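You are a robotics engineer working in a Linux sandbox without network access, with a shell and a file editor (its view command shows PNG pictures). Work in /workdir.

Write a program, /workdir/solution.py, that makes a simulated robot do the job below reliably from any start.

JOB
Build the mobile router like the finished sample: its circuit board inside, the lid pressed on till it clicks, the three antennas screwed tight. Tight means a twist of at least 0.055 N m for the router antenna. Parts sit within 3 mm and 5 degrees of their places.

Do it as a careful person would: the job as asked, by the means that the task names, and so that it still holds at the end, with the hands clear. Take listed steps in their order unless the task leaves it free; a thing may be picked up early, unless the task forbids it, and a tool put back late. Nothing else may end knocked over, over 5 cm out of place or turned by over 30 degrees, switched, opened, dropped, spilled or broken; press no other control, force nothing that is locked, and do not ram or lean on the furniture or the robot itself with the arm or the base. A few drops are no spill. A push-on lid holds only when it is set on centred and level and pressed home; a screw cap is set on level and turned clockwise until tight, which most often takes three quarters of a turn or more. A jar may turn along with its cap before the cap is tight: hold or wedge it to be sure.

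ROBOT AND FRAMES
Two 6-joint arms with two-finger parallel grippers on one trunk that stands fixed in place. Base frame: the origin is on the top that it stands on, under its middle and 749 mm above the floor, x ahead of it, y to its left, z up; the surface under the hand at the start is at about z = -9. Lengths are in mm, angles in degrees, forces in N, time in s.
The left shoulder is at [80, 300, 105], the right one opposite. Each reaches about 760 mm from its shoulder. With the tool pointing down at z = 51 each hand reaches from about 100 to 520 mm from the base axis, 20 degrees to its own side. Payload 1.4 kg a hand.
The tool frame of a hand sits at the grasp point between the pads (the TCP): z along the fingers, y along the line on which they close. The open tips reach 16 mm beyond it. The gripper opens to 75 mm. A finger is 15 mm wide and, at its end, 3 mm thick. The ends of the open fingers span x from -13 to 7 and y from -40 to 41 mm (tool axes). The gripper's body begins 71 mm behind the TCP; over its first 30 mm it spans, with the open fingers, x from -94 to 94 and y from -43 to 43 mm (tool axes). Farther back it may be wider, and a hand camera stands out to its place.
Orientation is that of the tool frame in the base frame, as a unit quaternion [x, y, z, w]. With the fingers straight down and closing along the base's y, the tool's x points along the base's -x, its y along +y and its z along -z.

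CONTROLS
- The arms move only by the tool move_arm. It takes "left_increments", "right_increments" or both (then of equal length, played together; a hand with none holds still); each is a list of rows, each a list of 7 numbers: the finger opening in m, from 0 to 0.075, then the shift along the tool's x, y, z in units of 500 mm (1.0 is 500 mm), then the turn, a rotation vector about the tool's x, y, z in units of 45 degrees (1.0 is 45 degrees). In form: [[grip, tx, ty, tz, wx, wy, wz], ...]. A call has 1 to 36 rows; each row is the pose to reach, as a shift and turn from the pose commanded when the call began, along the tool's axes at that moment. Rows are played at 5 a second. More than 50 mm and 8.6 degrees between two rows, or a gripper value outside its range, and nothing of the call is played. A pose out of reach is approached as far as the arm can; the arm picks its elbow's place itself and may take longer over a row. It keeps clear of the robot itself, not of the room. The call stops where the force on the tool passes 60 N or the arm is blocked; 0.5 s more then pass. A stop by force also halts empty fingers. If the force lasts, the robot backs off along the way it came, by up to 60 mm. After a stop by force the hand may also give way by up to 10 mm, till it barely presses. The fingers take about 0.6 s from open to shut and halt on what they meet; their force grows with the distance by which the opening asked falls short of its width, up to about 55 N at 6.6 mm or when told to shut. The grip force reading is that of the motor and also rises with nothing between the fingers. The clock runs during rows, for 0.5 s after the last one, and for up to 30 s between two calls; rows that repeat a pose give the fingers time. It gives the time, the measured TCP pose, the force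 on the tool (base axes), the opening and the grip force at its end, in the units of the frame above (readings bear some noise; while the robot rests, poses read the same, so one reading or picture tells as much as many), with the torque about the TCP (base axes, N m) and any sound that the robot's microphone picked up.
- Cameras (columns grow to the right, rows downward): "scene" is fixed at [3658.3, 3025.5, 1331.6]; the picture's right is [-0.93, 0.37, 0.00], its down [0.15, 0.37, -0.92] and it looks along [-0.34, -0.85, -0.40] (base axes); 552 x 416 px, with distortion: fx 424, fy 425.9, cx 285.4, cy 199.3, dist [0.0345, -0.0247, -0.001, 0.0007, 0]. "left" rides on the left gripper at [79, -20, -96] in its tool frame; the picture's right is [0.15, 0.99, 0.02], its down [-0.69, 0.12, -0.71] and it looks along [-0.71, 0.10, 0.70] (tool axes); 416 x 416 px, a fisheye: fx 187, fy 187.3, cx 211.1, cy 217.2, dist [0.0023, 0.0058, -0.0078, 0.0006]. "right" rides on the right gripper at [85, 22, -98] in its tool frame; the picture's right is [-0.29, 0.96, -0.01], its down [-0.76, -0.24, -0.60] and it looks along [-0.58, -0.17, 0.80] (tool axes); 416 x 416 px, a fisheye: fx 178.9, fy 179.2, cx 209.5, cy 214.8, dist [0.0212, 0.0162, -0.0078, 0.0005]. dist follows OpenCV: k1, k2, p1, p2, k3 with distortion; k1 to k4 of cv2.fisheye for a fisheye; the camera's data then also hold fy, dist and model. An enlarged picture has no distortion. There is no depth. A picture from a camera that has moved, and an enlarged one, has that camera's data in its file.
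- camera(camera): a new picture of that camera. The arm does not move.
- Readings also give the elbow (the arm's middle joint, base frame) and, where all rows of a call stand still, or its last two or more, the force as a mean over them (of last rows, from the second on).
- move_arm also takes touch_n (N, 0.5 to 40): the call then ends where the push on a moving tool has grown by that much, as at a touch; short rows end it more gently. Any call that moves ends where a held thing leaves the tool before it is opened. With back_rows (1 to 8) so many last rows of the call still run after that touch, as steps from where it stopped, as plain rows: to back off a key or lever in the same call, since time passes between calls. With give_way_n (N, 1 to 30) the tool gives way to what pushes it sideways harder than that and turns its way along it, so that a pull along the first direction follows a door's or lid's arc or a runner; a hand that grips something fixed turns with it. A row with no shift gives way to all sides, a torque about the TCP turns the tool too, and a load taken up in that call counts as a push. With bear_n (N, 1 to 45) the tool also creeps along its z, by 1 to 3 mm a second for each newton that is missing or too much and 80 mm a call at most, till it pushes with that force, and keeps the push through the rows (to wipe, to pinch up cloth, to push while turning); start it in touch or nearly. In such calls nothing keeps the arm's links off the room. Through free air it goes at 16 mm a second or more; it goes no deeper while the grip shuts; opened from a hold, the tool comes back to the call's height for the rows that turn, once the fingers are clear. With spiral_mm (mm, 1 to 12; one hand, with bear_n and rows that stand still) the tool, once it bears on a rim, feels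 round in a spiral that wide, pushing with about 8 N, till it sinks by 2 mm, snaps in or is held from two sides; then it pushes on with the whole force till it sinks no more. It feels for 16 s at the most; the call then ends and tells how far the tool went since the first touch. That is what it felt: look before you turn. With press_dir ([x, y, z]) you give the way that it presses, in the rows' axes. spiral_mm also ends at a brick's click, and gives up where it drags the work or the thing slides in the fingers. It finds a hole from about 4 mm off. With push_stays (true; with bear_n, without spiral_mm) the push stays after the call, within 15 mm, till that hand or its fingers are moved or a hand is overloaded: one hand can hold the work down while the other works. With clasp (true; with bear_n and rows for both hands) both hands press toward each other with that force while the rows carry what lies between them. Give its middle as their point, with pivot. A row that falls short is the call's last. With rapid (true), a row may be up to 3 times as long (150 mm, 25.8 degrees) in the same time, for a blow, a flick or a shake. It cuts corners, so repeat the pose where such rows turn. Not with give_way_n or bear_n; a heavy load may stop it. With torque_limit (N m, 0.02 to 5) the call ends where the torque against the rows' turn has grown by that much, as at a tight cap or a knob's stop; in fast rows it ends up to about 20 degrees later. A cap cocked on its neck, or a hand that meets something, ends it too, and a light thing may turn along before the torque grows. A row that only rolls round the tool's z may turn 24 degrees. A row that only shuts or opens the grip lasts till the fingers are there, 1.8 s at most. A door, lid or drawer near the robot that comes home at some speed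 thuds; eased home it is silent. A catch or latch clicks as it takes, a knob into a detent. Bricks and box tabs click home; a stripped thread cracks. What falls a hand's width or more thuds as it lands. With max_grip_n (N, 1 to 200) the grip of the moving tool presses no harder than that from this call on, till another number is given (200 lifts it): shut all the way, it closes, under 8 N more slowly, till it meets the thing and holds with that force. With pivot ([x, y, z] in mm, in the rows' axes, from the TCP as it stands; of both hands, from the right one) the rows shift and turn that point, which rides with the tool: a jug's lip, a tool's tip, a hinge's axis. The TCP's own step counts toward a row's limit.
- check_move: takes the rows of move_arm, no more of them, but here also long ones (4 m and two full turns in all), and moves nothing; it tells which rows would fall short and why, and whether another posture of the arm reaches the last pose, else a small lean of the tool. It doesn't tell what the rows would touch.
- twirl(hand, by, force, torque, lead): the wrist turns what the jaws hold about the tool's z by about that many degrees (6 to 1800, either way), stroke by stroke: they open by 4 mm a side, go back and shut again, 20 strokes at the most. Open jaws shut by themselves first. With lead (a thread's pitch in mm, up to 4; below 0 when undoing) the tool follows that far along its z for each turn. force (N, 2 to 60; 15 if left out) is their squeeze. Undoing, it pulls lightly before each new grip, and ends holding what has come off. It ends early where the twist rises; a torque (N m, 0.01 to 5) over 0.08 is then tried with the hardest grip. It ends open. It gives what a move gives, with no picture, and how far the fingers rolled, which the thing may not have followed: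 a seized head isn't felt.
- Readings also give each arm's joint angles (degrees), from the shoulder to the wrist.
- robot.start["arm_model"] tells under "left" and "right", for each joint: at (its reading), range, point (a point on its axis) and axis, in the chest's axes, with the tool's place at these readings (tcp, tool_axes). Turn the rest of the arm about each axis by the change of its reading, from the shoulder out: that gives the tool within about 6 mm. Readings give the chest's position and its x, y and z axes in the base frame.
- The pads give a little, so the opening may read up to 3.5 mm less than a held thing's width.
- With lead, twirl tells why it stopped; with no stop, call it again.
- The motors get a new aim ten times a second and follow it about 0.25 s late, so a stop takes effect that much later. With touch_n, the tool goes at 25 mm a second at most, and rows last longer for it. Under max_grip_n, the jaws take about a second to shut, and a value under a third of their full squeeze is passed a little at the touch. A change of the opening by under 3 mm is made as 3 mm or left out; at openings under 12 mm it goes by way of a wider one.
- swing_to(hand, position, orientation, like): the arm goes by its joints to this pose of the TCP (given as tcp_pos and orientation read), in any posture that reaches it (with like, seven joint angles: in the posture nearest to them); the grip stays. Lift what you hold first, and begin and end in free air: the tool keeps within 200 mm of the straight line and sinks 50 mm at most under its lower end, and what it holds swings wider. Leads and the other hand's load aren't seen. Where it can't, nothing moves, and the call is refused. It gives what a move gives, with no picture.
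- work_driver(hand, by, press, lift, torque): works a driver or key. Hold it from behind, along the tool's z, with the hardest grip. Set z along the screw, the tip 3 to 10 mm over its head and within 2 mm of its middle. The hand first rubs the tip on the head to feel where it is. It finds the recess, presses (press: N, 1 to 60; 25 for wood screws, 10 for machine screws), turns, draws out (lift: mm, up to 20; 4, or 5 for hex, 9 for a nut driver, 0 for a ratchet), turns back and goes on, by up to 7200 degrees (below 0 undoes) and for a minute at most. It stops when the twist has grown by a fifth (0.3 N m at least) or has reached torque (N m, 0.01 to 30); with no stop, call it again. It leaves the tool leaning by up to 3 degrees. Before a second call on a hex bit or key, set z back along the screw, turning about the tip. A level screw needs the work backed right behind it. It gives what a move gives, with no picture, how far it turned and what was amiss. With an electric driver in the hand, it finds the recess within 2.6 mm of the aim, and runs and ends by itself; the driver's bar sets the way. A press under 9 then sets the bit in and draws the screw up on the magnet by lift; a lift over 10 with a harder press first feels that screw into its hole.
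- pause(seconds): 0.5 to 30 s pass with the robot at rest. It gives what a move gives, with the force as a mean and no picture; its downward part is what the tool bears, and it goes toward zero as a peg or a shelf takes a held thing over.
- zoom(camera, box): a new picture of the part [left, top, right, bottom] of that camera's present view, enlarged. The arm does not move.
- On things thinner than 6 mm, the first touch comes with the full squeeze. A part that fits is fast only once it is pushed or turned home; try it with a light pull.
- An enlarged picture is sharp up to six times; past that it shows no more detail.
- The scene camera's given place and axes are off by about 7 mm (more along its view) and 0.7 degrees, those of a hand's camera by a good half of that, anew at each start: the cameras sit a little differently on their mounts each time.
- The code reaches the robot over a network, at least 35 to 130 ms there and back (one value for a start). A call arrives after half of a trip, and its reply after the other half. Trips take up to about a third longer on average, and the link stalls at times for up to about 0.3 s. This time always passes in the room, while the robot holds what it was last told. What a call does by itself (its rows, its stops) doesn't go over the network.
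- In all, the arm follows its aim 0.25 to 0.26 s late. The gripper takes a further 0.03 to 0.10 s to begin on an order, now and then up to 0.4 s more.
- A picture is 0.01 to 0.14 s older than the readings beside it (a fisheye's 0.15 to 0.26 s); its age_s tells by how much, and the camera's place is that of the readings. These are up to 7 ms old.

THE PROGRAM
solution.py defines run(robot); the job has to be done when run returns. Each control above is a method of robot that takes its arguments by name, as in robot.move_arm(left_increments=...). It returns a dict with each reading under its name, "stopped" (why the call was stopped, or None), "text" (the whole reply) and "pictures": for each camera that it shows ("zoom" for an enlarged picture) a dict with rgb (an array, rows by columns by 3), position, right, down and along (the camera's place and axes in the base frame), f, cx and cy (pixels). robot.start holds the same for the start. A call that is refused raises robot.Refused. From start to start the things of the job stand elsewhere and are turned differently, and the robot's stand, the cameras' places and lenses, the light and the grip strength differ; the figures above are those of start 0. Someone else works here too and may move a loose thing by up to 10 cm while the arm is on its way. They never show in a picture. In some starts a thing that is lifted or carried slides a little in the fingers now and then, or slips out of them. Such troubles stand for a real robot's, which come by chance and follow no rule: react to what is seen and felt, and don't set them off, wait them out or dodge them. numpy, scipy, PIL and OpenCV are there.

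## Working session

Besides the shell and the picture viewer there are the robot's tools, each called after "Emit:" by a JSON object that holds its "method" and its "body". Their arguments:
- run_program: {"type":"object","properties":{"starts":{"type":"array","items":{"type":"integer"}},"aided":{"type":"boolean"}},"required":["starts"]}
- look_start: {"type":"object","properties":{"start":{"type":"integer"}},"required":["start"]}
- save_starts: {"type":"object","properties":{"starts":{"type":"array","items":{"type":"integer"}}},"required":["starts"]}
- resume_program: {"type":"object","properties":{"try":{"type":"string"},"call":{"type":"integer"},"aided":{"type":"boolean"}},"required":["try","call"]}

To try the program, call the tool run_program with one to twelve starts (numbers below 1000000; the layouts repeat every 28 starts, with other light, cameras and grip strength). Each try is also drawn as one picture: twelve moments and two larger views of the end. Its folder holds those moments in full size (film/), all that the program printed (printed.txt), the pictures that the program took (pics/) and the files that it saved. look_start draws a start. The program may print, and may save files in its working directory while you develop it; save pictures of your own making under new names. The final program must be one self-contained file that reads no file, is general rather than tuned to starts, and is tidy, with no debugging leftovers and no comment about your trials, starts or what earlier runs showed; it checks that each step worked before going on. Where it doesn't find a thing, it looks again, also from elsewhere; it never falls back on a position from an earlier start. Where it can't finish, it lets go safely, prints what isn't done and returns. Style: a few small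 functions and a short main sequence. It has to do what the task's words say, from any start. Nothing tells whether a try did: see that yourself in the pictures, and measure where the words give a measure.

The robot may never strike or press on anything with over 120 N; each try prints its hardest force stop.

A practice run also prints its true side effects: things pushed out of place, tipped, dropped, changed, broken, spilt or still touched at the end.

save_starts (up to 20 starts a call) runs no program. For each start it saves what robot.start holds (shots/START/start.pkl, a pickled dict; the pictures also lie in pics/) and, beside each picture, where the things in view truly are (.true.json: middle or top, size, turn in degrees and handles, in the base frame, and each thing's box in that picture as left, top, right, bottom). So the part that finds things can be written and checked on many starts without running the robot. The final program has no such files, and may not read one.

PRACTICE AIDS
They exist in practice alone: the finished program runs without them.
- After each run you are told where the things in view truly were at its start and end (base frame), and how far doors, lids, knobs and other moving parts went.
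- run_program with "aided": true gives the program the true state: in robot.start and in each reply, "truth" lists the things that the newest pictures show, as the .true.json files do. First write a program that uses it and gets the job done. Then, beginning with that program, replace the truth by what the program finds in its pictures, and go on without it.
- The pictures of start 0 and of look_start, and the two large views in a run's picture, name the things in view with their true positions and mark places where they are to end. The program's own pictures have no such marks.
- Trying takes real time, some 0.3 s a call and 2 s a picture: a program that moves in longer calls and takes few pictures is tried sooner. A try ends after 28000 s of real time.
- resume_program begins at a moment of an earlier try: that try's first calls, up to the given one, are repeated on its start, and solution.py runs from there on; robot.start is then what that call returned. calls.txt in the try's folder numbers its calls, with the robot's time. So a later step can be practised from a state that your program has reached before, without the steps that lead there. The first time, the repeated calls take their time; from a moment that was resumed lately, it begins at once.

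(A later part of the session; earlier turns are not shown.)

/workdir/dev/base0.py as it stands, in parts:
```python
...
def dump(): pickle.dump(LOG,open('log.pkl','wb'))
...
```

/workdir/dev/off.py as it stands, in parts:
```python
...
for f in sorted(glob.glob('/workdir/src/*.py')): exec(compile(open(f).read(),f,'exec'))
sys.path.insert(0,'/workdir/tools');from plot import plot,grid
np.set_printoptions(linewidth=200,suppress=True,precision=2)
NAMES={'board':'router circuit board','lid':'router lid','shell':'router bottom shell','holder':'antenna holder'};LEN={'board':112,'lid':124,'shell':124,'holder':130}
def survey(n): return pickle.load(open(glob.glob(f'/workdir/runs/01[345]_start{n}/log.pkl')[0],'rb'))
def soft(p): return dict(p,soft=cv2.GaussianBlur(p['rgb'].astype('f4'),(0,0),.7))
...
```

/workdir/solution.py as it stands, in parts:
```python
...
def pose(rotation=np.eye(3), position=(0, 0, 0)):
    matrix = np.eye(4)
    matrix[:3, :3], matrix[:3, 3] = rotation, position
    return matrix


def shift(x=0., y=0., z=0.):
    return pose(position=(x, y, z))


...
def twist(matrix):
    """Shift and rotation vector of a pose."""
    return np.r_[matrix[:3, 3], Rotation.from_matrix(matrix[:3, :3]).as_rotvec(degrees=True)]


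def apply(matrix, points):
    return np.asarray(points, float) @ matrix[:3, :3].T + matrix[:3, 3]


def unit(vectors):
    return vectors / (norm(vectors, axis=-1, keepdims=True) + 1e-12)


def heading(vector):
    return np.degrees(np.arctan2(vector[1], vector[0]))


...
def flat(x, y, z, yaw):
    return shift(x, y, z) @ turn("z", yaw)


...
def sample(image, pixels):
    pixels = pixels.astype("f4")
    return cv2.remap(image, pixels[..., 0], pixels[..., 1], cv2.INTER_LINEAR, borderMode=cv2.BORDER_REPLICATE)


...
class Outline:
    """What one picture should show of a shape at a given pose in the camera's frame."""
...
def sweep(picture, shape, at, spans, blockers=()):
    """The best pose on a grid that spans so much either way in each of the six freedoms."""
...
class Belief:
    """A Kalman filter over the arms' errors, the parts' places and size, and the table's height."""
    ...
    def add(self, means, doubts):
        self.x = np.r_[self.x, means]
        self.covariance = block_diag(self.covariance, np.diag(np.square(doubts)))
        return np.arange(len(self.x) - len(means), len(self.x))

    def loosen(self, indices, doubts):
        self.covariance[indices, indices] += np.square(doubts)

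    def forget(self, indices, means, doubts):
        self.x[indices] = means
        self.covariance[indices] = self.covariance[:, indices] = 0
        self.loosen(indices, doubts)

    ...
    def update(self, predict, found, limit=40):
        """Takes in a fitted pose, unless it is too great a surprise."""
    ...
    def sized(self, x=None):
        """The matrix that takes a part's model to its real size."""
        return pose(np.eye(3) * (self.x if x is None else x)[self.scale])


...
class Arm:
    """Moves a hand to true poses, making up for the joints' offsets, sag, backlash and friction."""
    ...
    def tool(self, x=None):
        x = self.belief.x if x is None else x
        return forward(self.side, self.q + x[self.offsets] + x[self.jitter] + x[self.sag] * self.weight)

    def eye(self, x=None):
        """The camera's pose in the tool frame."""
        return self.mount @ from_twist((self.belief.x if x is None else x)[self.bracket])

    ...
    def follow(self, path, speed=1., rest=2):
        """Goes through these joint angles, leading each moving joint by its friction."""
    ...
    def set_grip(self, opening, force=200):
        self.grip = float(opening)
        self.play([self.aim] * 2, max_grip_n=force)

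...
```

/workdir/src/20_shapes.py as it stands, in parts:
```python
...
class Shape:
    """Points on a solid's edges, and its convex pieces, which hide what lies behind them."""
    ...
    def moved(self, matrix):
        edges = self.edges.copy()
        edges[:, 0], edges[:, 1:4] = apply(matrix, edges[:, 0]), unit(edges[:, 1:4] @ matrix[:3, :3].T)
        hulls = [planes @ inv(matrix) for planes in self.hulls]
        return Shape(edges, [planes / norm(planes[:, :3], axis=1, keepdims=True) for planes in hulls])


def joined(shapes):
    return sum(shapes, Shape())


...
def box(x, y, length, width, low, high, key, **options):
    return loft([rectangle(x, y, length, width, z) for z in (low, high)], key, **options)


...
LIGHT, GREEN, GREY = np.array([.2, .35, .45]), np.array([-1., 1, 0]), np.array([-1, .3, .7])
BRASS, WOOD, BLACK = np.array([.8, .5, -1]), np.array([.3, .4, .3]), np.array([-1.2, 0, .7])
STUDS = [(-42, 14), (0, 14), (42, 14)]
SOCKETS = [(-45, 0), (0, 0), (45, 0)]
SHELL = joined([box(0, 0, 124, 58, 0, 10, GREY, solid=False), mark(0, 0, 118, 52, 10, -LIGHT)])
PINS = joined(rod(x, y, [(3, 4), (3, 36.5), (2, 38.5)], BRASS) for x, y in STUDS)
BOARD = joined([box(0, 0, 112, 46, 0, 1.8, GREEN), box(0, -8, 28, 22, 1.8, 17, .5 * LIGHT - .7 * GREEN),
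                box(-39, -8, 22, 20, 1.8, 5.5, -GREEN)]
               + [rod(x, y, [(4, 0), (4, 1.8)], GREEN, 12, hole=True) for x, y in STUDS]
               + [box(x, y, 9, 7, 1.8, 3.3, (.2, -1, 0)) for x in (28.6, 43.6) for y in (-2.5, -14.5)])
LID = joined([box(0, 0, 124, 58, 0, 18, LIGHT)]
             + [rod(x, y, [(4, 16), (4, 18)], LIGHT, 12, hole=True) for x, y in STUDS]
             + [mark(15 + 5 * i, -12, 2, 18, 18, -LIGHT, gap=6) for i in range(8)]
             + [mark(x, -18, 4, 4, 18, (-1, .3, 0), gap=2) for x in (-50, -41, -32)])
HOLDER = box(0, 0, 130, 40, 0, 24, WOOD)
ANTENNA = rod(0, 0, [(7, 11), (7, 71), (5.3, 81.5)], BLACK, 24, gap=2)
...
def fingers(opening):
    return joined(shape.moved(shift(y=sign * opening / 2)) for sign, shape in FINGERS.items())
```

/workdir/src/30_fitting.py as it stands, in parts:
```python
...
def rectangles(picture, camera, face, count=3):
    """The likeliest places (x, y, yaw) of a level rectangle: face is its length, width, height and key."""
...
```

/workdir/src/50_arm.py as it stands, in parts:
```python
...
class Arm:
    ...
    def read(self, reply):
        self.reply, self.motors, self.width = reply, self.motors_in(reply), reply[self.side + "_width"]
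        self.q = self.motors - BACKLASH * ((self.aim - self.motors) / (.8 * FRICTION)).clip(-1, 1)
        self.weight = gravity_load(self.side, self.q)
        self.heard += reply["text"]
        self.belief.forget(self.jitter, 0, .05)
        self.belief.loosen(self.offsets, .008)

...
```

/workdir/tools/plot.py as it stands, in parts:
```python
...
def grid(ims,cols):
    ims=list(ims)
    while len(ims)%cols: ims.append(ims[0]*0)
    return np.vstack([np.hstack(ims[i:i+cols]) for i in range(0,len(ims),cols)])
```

View /workdir/v/t.jpg

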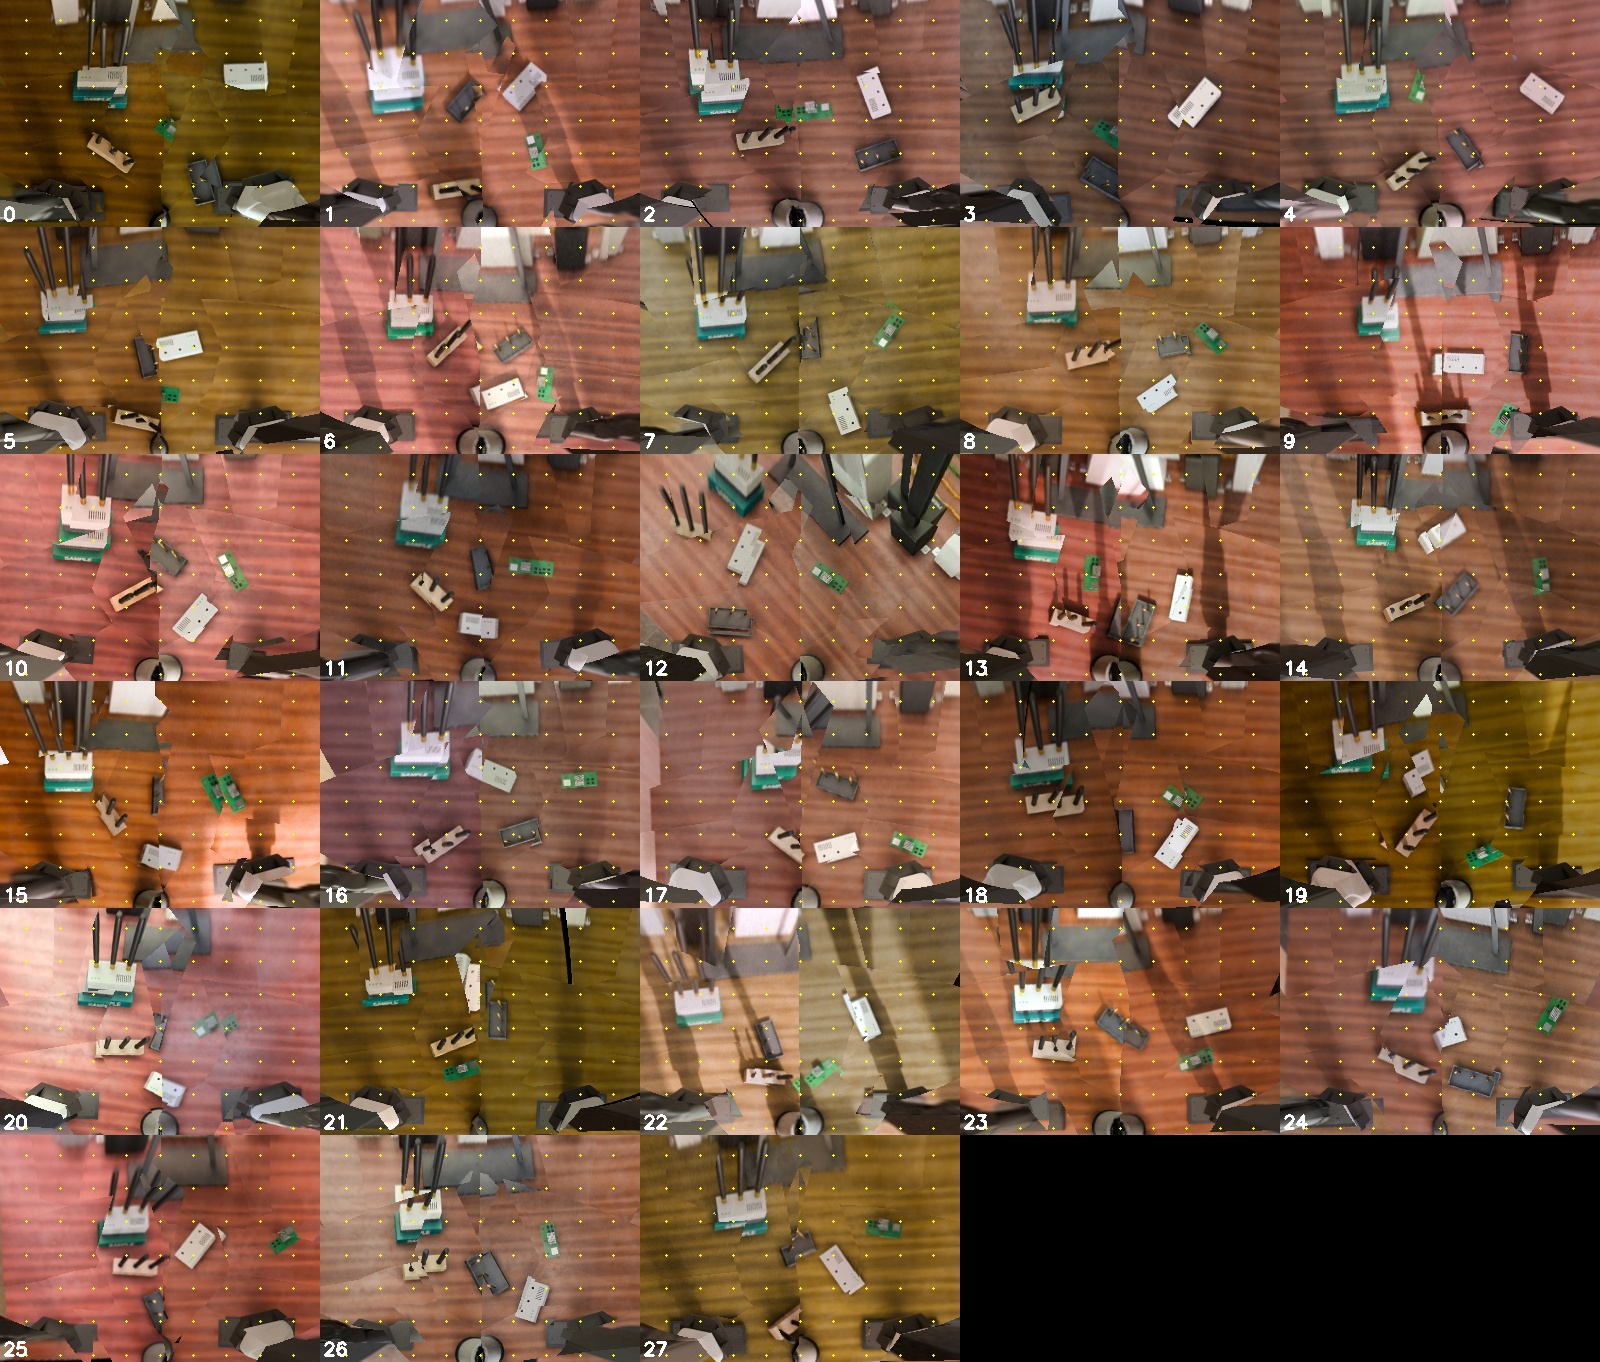

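```bash
cd /workdir && cat >> src/20_shapes.py <<'EOF'


def antennas(places, z):
    return joined(ANTENNA.moved(shift(x, y, z)) for x, y in places)


PALM = box(-55, 0, 80, 120, -140, -62, LIGHT)
LID_SEAT, ANTENNA_SEAT, SOCKET_SEAT = 10, 28, 4
SAMPLE = LID.moved(shift(z=LID_SEAT)) + antennas(STUDS, ANTENNA_SEAT)
EOF
cat > src/60_bench.py <<'EOF'


# ---------------------------------------------------------------- finding and measuring things

class Thing:
    """Something on the table. Its face (length, width, height, colour key) is what a search looks for."""

    def __init__(self, belief, name, shape, face, plinth=0):
        self.belief, self.name, self.shape, self.face = belief, name, shape, face
        *self.state, self.plinth = belief.add([0, 0, 0, plinth], [0, 0, 0, plinth / 4])
        self.found = False

    def place(self, x=None):
        """The matrix that takes its model to where it is, at its real size."""
        x = self.belief.x if x is None else x
        ahead, left, yaw = x[self.state]
        return flat(ahead, left, x[self.belief.table] + x[self.plinth], yaw) @ self.belief.sized(x)

    def assume(self, place, doubt):
        self.belief.forget(self.state, [*place[:2, 3], heading(place[:, 0])], [doubt, doubt, doubt])


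def mirrored(arm, q):
    """Joint angles given for the right arm, for either arm."""
    return np.array(q, float) * ([-1, 1, 1, 1, -1, -1] if arm.side == "left" else 1)


class Bench:
    """The two arms and the things before them."""

    def __init__(self, robot):
        self.belief = belief = Belief()
        self.arms = [Arm(robot, side, belief) for side in ("left", "right")]
        self.sample = Thing(belief, "sample", SAMPLE, (124, 58, 48, LIGHT), plinth=25)
        self.router = Thing(belief, "shell", SHELL + PINS, (124, 58, 8, GREY))
        self.board = Thing(belief, "board", BOARD, (112, 46, 2, GREEN))
        self.lid = Thing(belief, "lid", LID, (124, 58, 14, LIGHT))
        self.holder = Thing(belief, "holder", HOLDER + antennas(SOCKETS, SOCKET_SEAT), (130, 40, 20, WOOD))
        self.things = [self.sample, self.board, self.lid, self.holder, self.router]

    def camera(self, arm, x=None):
        """The matrix from a camera's frame, in the models' units, to the base frame."""
        return arm.tool(x) @ arm.eye(x) @ self.belief.sized(x)

    def blockers(self, arm, thing):
        """What may hide a thing from this arm's camera."""
        shapes = [(fingers(arm.width) + PALM).moved(arm.tool())]
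        shapes += [other.shape.moved(other.place()) for other in self.things if other.found and other is not thing]
        if arm.load and arm.load is not thing:
            shapes.append(arm.load.shape.moved(arm.tool() @ arm.hold))
        return joined(shapes).moved(inv(self.camera(arm))).hulls

    def calibrate_camera(self, arm):
        """Finds how the camera sits on the hand, from its view of the fingers."""
        for opening in (20, 75):
            arm.set_grip(opening)
            shape, at = fingers(arm.width), inv(arm.eye())
            picture = arm.picture(apply(at, shape.edges[shape.edges[:, 0, 2] > -25, 0]), 10)
            found = max((fit(picture, Shape(shape.edges), at @ shift(x, y), [3, 3, 3, .4, .4, .4])
                         for x in (-4, 0, 4) for y in (-5, -2.5, 0, 2.5, 5)), key=lambda result: result.points)
            if found.score > .4:
                self.belief.update(lambda x: inv(arm.eye(x)), found)

    def in_sight(self, arm, thing):
        at = inv(self.camera(arm)) @ thing.place()
        central = unit(at[:3, 3])[2] > .72 and norm(at[:3, 3]) < 480
        return central and Outline(arm.lens, thing.shape, at, self.blockers(arm, thing)).share > .8

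    def look(self, arm, thing, at=None):
        """Measures a thing in an enlarged picture; False if it isn't where it was believed to be."""
        def predict(x):
            return inv(self.camera(arm, x)) @ thing.place(x)
        doubt = self.belief.doubt(predict) if at is None else np.array([1.3, 1.3, 2, 1, 1, 1])
        at = predict(self.belief.x) if at is None else at
        spans = np.minimum(2.5 * doubt + [2, 2, 0, 0, 0, 0], [30, 30, 12, 0, 0, 10])
        picture = arm.picture(apply(at, thing.shape.edges[:, 0]), 4 + 180 * spans.max() / norm(at[:3, 3]))
        blockers = self.blockers(arm, thing)
        start = sweep(picture, thing.shape, at, spans, blockers)
        found = fit(picture, thing.shape, start, 3 * doubt + [2, 2, 1, .5, .5, 1], blockers)
        if found.score < .55 or found.points < 25:
            return False
        self.belief.loosen(thing.state, .1)
        if self.belief.update(predict, found):
            return True
        self.belief.loosen(thing.state, 15)
        return self.belief.update(predict, found)

    def spot(self, arm, picture, thing):
        """Seeks a thing all over a fisheye picture, and checks the likely places in enlarged ones."""
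        camera, table, blockers = self.camera(arm), self.belief.x[self.belief.table], self.blockers(arm, thing)
        length, width, height, key = thing.face
        fits = []
        for x, y, yaw in rectangles(picture, camera, (length, width, table + height, key)):
            for flip in (0, 180):
                thing.assume(flat(x, y, 0, yaw + flip), 50)
                start = sweep(picture, thing.shape, inv(camera) @ thing.place(), (7.5, 7.5, 0, 0, 0, 4), blockers)
                fits.append(fit(picture, thing.shape, start, (8, 8, 12, 2, 2, 5), blockers, (5, 4, 3, 2, 2)))
        for found in sorted(fits, key=lambda result: -result.score)[:2]:
            thing.assume(camera @ found.pose, 50)
            taken = any(other.found and norm((other.place() - thing.place())[:2, 3]) < 45 for other in self.things)
            if found.score > .45 and unit(found.pose[:3, 3])[2] > .6 and not taken:
                thing.found = not (thing is self.lid and has_antennas(picture, found.pose, blockers))
                thing.found = thing.found and self.look(arm, thing, found.pose)
            if thing.found:
                return

    def scan(self, arm):
        """Looks for all that is missing from where the arm is, and measures what else is in sight."""
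        picture = arm.picture() if not all(thing.found for thing in self.things) else None
        for thing in self.things:
            if not thing.found:
                self.spot(arm, picture, thing)
            elif self.in_sight(arm, thing):
                self.look(arm, thing)


def has_antennas(picture, lid, blockers):
    outline = Outline(picture, antennas(STUDS, ANTENNA_SEAT - LID_SEAT), lid, blockers)
    if len(outline.edges) < 12:
        return False
    offsets, clarity = outline.offsets(3)
    return np.mean(clarity * (abs(offsets) < 1.5)) > .4
EOF
cat > dev/log.py <<'EOF'


# ---- development logging
import pickle,time as _time
np.set_printoptions(linewidth=200,suppress=True,precision=2)
_LOG=open('log.txt','w');_FITS=[];_N=[0];_PICS={};_TRUTH={}
def log(*a): print(f'[{_N[0]}]',*a,file=_LOG,flush=True)
class _Robot:
    def __init__(s,r): s.r=r;s.start=r.start;s.Refused=r.Refused
    def __getattr__(s,k):
        def f(**a):
            _N[0]+=1;r=getattr(s.r,k)(**a)
            for p in r.get('pictures',{}).values(): p['n']=_N[0];_PICS[_N[0]]=p
            if r.get('truth'):
                for t in r['truth']: _TRUTH[t['name']]=[u for u in r['truth'] if u['name']==t['name']]
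            x=[l for l in r['text'].split('\n') if l and not l.startswith(('left_','right_','chest','time','left joints','right joints'))]
            if x and k not in('zoom','camera'): log(k,r.get('time'),x)
            return r
        return f
_fit0=fit;_LAST=[None]
def fit(picture,shape,at,doubt,blockers=(),*a,**k):
    r=_fit0(picture,shape,at,doubt,blockers,*a,**k);_LAST[0]=r
    if picture.get('model')!='fisheye':
        o=Outline(picture,shape,r.pose,blockers)
        if len(o.edges)>1:
            d,w=o.offsets(2);_FITS.append((picture['n'],o.pixels.astype('f4'),(abs(d)<1.2)&(w>.3),r.score,r.pose,at))
    return r
_look0=Bench.look
def _look(s,arm,thing,*a,**k):
    before=s.belief.x[thing.state].copy();ok=_look0(s,arm,thing,*a,**k);r=_LAST[0];x=s.belief.x
    log('look',arm.side,thing.name,ok,f'score {r.score:.2f} pts {r.points:.0f}',x[thing.state].round(1),'d',(x[thing.state]-before).round(1),f's {x[0]:.3f} z {x[1]:.1f}');return ok
Bench.look=_look
_up0=Belief.update
def _up(s,predict,found,*a,**k):
    e=twist(inv(found.pose)@predict(s.x));ok=_up0(s,predict,found,*a,**k)
    if not ok: log('  surprise',e)
    return ok
Belief.update=_up
def truth(name):
    for t in _TRUTH.get(name,[]): log('  TRUTH',name,t['centre'],t['yaw'],t['tilt'],t['foot_top_z'])
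_run0=run
def run(robot):
    t=_time.process_time()
    try: _run0(_Robot(robot))
    finally:
        log('cpu',_time.process_time()-t);pickle.dump(dict(fits=_FITS,pics={n:{k:v for k,v in p.items() if k!='rgb'} for n,p in _PICS.items()}),open('log.pkl','wb'))
EOF
cat > dev/e9.py <<'EOF'

VIEWS=[(0,0,72,84,0,0),(30,-8,90,84,0,0),(62,-8,90,84,0,-25),(65,-25,110,84,0,0),(15,-25,110,84,0,0)]
def run(robot):
    b=Bench(robot)
    for A in b.arms: A.follow([np.r_[A.q[0],-8,90,84,0,0]])
    for A in b.arms:
        A.follow([mirrored(A,(-5,-25,125,80,0,0))]);b.calibrate_camera(A);log('bracket',b.belief.x[A.bracket])
        for v in VIEWS:
            A.follow([mirrored(A,v)],rest=3);b.scan(A)
        A.follow([mirrored(A,(-10,-25,115,80,0,0))])
    x=b.belief.x
    print([(t.name,t.found,x[t.state].round(1).tolist()) for t in b.things],x[:2],x[b.sample.plinth])
EOF
cat > tools/show.py <<'EOF'
import sys,glob,pickle,cv2,numpy as np
sys.path.insert(0,'/workdir/tools');from plot import grid
# show.py rundir cols scale calls... (call numbers or a-b; suffix r = raw)
run=glob.glob('/workdir/runs/'+sys.argv[1])[0];cols,k=int(sys.argv[2]),float(sys.argv[3]);L=pickle.load(open(run+'/log.pkl','rb'));ims=[]
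files={int(f.split('/')[-1].split('_')[0]):f for f in glob.glob(run+'/pics/*.png')}
off=max(files)-max(L['pics'])
for a in sys.argv[4:]:
    raw=a.endswith('r');r=[int(x) for x in a.rstrip('r').split('-')]
    for n in range(r[0],r[-1]+1):
        if n not in L['pics']: continue
        im=cv2.resize(cv2.imread(files[n+off]),None,fx=k,fy=k,interpolation=cv2.INTER_CUBIC if k>1 else cv2.INTER_AREA);F=[f for f in L['fits'] if f[0]==n]
        if len(F)>3: F=[max(F,key=lambda f:f[3])]
        for f in F*(not raw):
            for p,g in zip(f[1],f[2]): cv2.circle(im,tuple(np.round(((p+.5)*k-.5)*8).astype(int)),6,(255,0,255) if g else (255,255,0),-1,cv2.LINE_AA,3)
        cv2.putText(im,f'{n} '+' '.join('%.2f'%f[3] for f in F),(3,14),0,.5,(0,255,255),1);ims.append(im)
cv2.imwrite('/workdir/v/t.jpg',grid(ims,cols),[cv2.IMWRITE_JPEG_QUALITY,92])
EOF
cat src/*.py dev/e9.py dev/log.py > solution.py
```

```text
(no output)
```

Emit:
{"method": "run_program", "body": {"starts": [16,22,12]}}

```text
start 16: the program ran to its end; ended at 56 s after 52 calls; force stops 0; side effects: none; picture: runs/016_start16/film.png
truly, at the start (base frame, mm): router bottom shell middle [194.0, -105.0, 15.0], turned 107.0 degrees; router circuit board middle [382.0, -285.0, 4.0], turned -85.0 degrees; router lid middle [373.0, -23.0, 5.0], turned -114.0 degrees; router antenna middle [142.0, 175.0, 40.0], turned 134.0 degrees; router antenna middle [167.0, 138.0, 40.0], turned 34.0 degrees; router antenna middle [191.0, 102.0, 40.0], turned 61.0 degrees; antenna holder middle [167.0, 138.0, 8.0], turned -56.0 degrees
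truly, at the end (base frame, mm): router bottom shell middle [194.0, -105.0, 15.0], turned 107.0 degrees; router circuit board middle [382.0, -285.0, 4.0], turned -85.0 degrees; router lid middle [373.0, -23.0, 5.0], turned -114.0 degrees; router antenna middle [142.0, 175.0, 40.0], turned 134.0 degrees; router antenna middle [167.0, 138.0, 40.0], turned 34.0 degrees; router antenna middle [191.0, 102.0, 40.0], turned 61.0 degrees; antenna holder middle [167.0, 138.0, 8.0], turned -56.0 degrees
[('sample', True, [393.2, 204.8, -88.3]), ('board', True, [389.9, -268.8, -82.2]), ('lid', True, [368.3, -9.4, -111.7]), ('holder', True, [157.4, 142.1, -53.6]), ('shell', True, [194.4, -99.3, 109.4])] [ 0.97 -3.04] 22.626524427424897

start 22: the program ran to its end; ended at 53 s after 45 calls; force stops 0; side effects: none; picture: runs/016_start22/film.png
truly, at the start (base frame, mm): router bottom shell middle [271.0, 78.0, 12.0], turned 19.0 degrees; router lid middle [336.0, -178.0, 2.0], turned 23.0 degrees; antenna holder middle [158.0, 100.0, 4.0], turned -95.0 degrees
truly, at the end (base frame, mm): router bottom shell middle [271.0, 78.0, 12.0], turned 19.0 degrees; router circuit board middle [153.0, -51.0, 1.0], turned 130.0 degrees; router lid middle [336.0, -178.0, 2.0], turned 23.0 degrees; router antenna middle [162.0, 143.0, 36.0], turned 97.0 degrees; router antenna middle [158.0, 100.0, 36.0], turned -99.0 degrees; router antenna middle [154.0, 57.0, 36.0], turned -162.0 degrees; antenna holder middle [158.0, 100.0, 4.0], turned -95.0 degrees
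[('sample', True, [379.9, 305.6, -84.7]), ('board', True, [156.5, -50.6, 129.2]), ('lid', True, [337.5, -178.9, 22.9]), ('holder', True, [163.3, 100.7, -95.8]), ('shell', True, [276.1, 77.1, 17.8])] [ 0.96 -4.41] 21.723561827725792

start 12: the program crashed; ended at 42 s after 36 calls; force stops 0; side effects: none; picture: runs/016_start12/film.png
truly, at the start (base frame, mm): router bottom shell middle [161.0, 222.0, 18.0], turned -98.0 degrees; router circuit board middle [282.0, -86.0, 7.0], turned -129.0 degrees; router lid middle [351.0, 168.0, 8.0], turned -28.0 degrees; router antenna middle [463.0, 360.0, 45.0], turned 132.0 degrees; router antenna middle [443.0, 319.0, 45.0], turned -38.0 degrees; router antenna middle [422.0, 278.0, 45.0], turned 68.0 degrees; antenna holder middle [443.0, 319.0, 11.0], turned -117.0 degrees
truly, at the end (base frame, mm): router bottom shell middle [161.0, 222.0, 18.0], turned -98.0 degrees; router circuit board middle [282.0, -86.0, 7.0], turned -129.0 degrees; router lid middle [351.0, 168.0, 8.0], turned -28.0 degrees; router antenna middle [463.0, 360.0, 45.0], turned 132.0 degrees; router antenna middle [443.0, 319.0, 45.0], turned -38.0 degrees; router antenna middle [422.0, 278.0, 45.0], turned 68.0 degrees; antenna holder middle [443.0, 319.0, 11.0], turned -117.0 degrees
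Traceback (most recent call last):
  File "solution.py", line 716, in run
    try: _run0(_Robot(robot))
         ~~~~~^^^^^^^^^^^^^^^
  File "solution.py", line 669, in run
    A.follow([mirrored(A,v)],rest=3);b.scan(A)
    ~~~~~~~~^^^^^^^^^^^^^^^^^^^^^^^^
  File "solution.py", line 493, in follow
    self.play(aims + aims[-1:] * rest)
    ~~~~~~~~~^^^^^^^^^^^^^^^^^^^^^^^^^
  File "solution.py", line 470, in play
    reply = self.robot.move_arm(**{self.side + "_increments": rows}, **options)
  File "solution.py", line 684, in f
    _N[0]+=1;r=getattr(s.r,k)(**a)
               ~~~~~~~~~~~~~~^^^^^
Refused: row 1 steps farther than a row can; nothing moved
```

```bash
cd /workdir && cut -c1-150 runs/016_start16/log.txt; grep -c True runs/016_start22/log.txt; grep -v True runs/016_start22/log.txt | cut -c1-150;  python3 tools/show.py 016_start16 4 1 14-25
```

```text
[1] move_arm 2.4 ['head pan, tilt: [-2.8, 60.1]']
[2] move_arm 4.8 ['head pan, tilt: [-2.8, 60.1]']
[3] move_arm 7.2 ['head pan, tilt: [-2.8, 60.1]']
[4] move_arm 8.6 ['head pan, tilt: [-2.8, 60.1]']
[6] move_arm 10.1 ['head pan, tilt: [-2.8, 60.1]']
[7] bracket [-1.29 -3.68  5.39 -0.14 -0.12  0.03]
[8] move_arm 13.8 ['head pan, tilt: [-2.8, 60.1]']
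[10] look left sample True score 0.84 pts 423 [403.3 189.7 -89. ] d [-17.2  -3.8   0.4] s 0.969 z -5.6
[11] move_arm 17.1 ['head pan, tilt: [-2.8, 60.1]']
[13] look left sample True score 0.84 pts 371 [394.  190.9 -90.1] d [-9.3  1.2 -1.1] s 0.987 z -6.0
[14] look left board False score 0.42 pts 98 [143.5 139.1 -55.7] d [0. 0. 0.] s 0.987 z -6.0
[15] look left holder True score 0.69 pts 238 [152.7 135.5 -55.3] d [1.  1.6 0.2] s 0.984 z -6.4
[16] look left shell True score 0.84 pts 288 [ 184.5 -108.6  107.6] d [3.7 3.5 0.4] s 0.982 z -6.5
[17] move_arm 21.7 ['head pan, tilt: [-2.8, 60.1]']
[19] look left lid True score 0.99 pts 230 [ 362.1  -22.9 -113.4] d [ 2.2  1.  -0.2] s 0.981 z -6.4
[20] look left holder True score 0.74 pts 256 [153.  138.4 -55. ] d [-0.8  1.6  0.1] s 0.977 z -5.7
[21] look left shell True score 0.82 pts 283 [ 173.3 -109.5  106.1] d [-10.4  -4.2  -1.6] s 0.977 z -6.7
[22] move_arm 24.7 ['head pan, tilt: [-2.8, 60.1]']
[24] look left sample True score 0.79 pts 402 [388.8 183.5 -91.6] d [-1.4 -1.6 -0.2] s 0.975 z -5.4
[25] look left holder True score 0.87 pts 296 [149.7 135.6 -56.5] d [1.2 0.9 0.4] s 0.972 z -3.6
[26] move_arm 28.4 ['head pan, tilt: [-2.8, 60.1]']
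[28] look left sample True score 0.75 pts 369 [390.1 192.3 -90.5] d [1.4 6.1 0.7] s 0.973 z -4.1
[29]   surprise [ 0.34  1.59  2.86  0.41 -0.44  0.12]
[29] look left lid True score 0.98 pts 217 [ 355.2  -19.8 -114.1] d [-2.6  1.6 -0.1] s 0.971 z -3.7
[30] look left holder True score 0.90 pts 303 [151.5 137.6 -55.8] d [-0.1 -0.4 -0. ] s 0.976 z -3.2
[31] move_arm 31.5 ['head pan, tilt: [-2.8, 60.1]']
[32] move_arm 33.9 ['head pan, tilt: [-2.8, 60.1]']
[33] move_arm 35.2 ['head pan, tilt: [-2.8, 60.1]']
[35] move_arm 36.8 ['head pan, tilt: [-2.8, 60.1]']
[36] bracket [ 5.9  -3.17 -0.2  -0.06 -0.01 -0.03]
[37] move_arm 40.4 ['head pan, tilt: [-2.8, 60.1]']
[39] look right board True score 0.94 pts 219 [ 390.6 -282.   -85. ] d [30.   6.2 -0.2] s 0.975 z -2.8
[40] move_arm 43.4 ['head pan, tilt: [-2.8, 60.1]']
[41] look right board True score 0.93 pts 210 [ 393.8 -282.8  -85.5] d [ 3.2 -0.9 -0.5] s 0.975 z -3.3
[42] look right lid True score 1.00 pts 234 [ 368.5   -8.3 -111.7] d [11.6 13.5  2.3] s 0.971 z -1.6
[43] move_arm 47.2 ['head pan, tilt: [-2.8, 60.1]']
[44] look right lid True score 1.00 pts 238 [ 368.8   -8.1 -111.7] d [0.3 0.2 0.1] s 0.971 z -2.1
[45] look right shell True score 0.90 pts 311 [194.3 -99.2 109.4] d [-1.2  0.6  0. ] s 0.969 z -2.1
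[46] move_arm 49.9 ['head pan, tilt: [-2.8, 60.1]']
[47] look right shell True score 0.87 pts 300 [194.5 -99.7 109.4] d [ 0.1 -0.5  0.1] s 0.971 z -3.1
[48] move_arm 53.4 ['head pan, tilt: [-2.8, 60.1]']
[49] look right board True score 0.89 pts 201 [ 389.7 -269.6  -82.2] d [-0.6 -0.7 -0. ] s 0.971 z -3.3
[50] look right lid True score 1.00 pts 238 [ 368.5   -9.7 -111.8] d [-0.1  0.1 -0.1] s 0.971 z -3.3
[51] look right shell True score 0.84 pts 287 [194.4 -99.3 109.4] d [0.1 0.7 0. ] s 0.970 z -3.0
[52] move_arm 56.1 ['head pan, tilt: [-2.8, 60.1]']
[52] cpu 4.231788129
18
[7] bracket [-0.85  1.27 -3.89  0.1  -0.02 -0.07]
[32] bracket [ 1.03  1.15 -5.27 -0.05 -0.1  -0.23]
[45] cpu 3.866170187Traceback (most recent call last):
  File "/workdir/tools/show.py", line 11, in <module>
    im=cv2.resize(cv2.imread(files[n+off]),None,fx=k,fy=k,interpolation=cv2.INTER_CUBIC if k>1 else cv2.INTER_AREA);F=[f for f in L['fits'] if f[0]==n]
                             ~~~~~^^^^^^^
KeyError: 29
```

View /workdir/v/t.jpg

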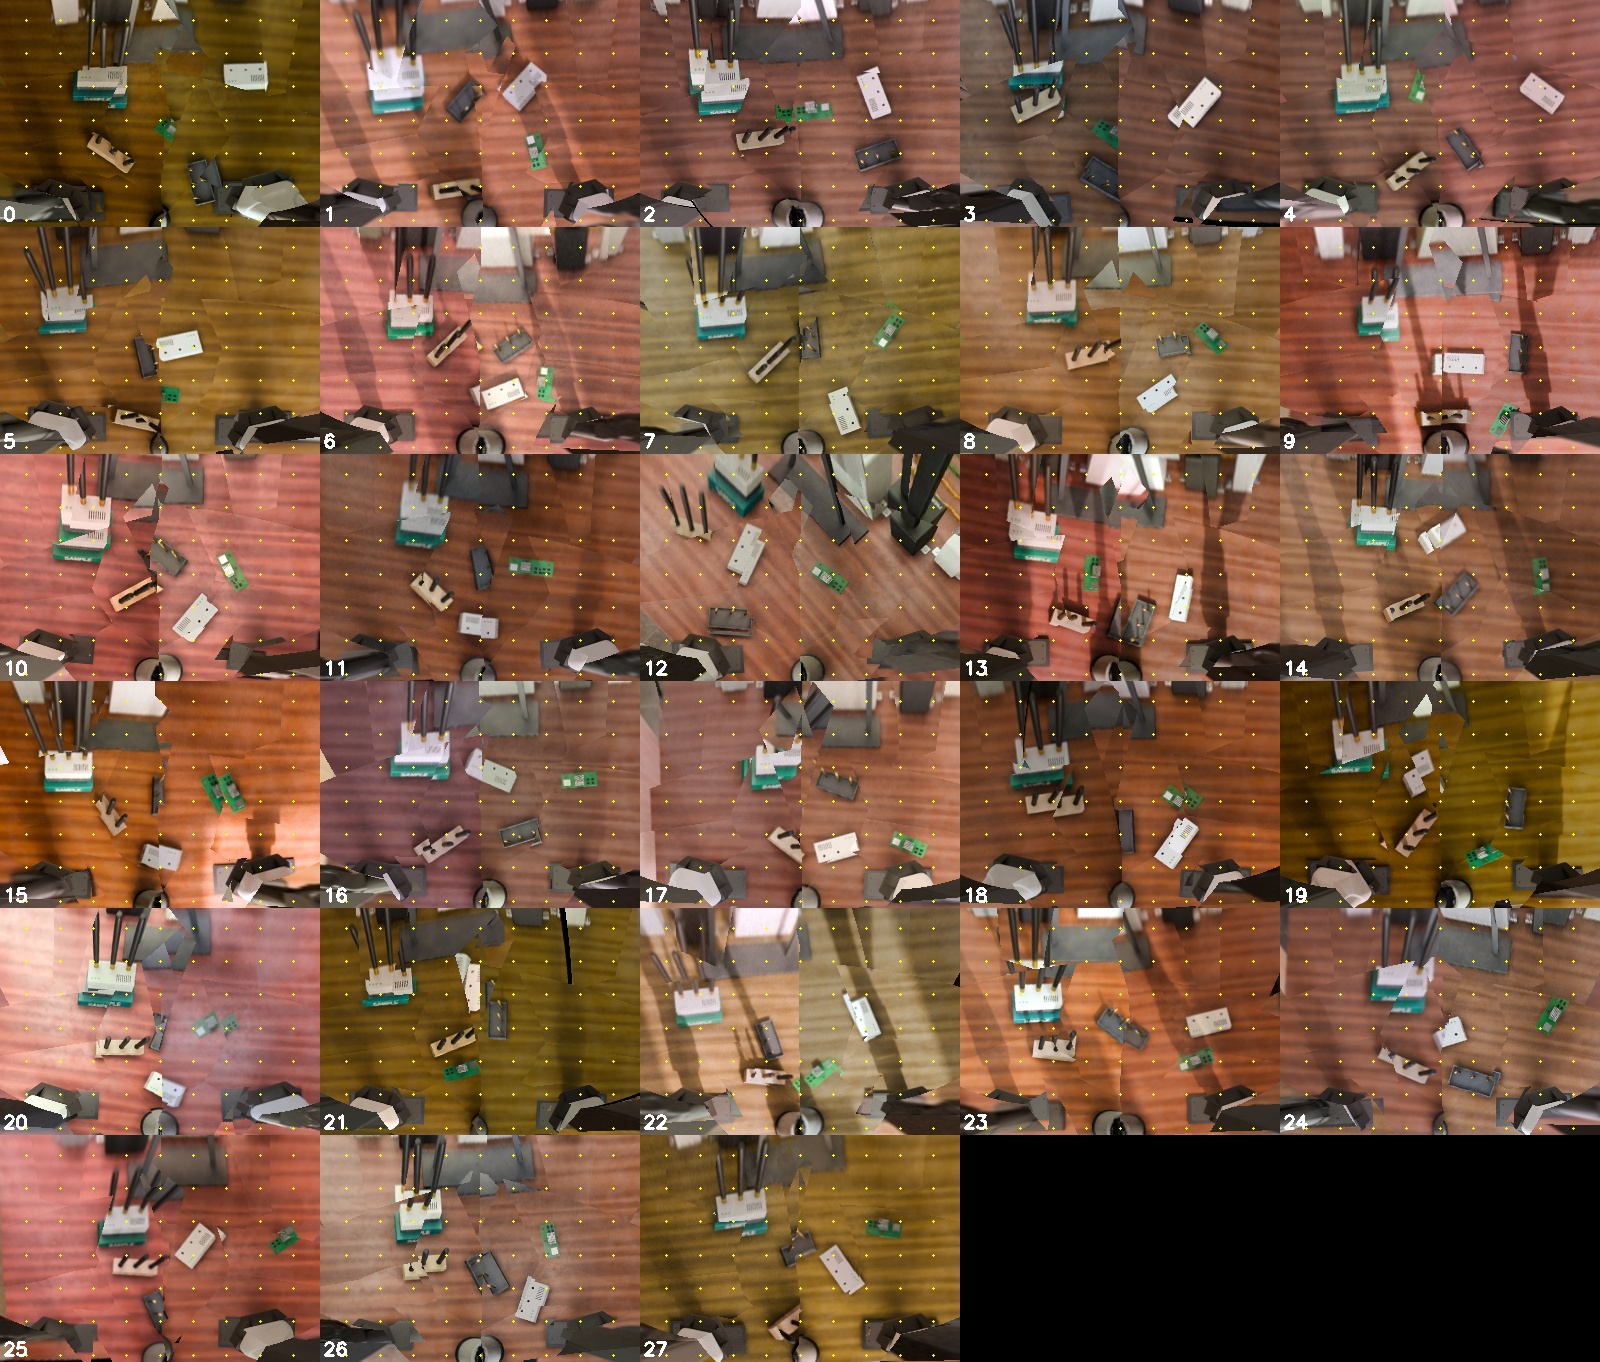

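```bash
cd /workdir && python3 - <<'EOF'
s=open('tools/show.py').read()
s=s.replace("files={int(f.split('/')[-1].split('_')[0]):f for f in glob.glob(run+'/pics/*.png')}\noff=max(files)-max(L['pics'])","fl=sorted(glob.glob(run+'/pics/*.png'),key=lambda f:int(f.split('/')[-1].split('_')[0]));files=dict(zip(sorted(L['pics'])[::-1],fl[::-1]));off=0")
s=s.replace("import sys,","import os\nif os.path.exists('/workdir/v/t.jpg'): os.remove('/workdir/v/t.jpg')\nimport sys,")
open('tools/show.py','w').write(s)
s=open('dev/log.py').read()
s=s.replace("'chest','time',","'chest','time','head pan',")
open('dev/log.py','w').write(s)
EOF
python3 tools/show.py 016_start16 2 1.7 10 10r 24r 30
```

```text
(no output)
```

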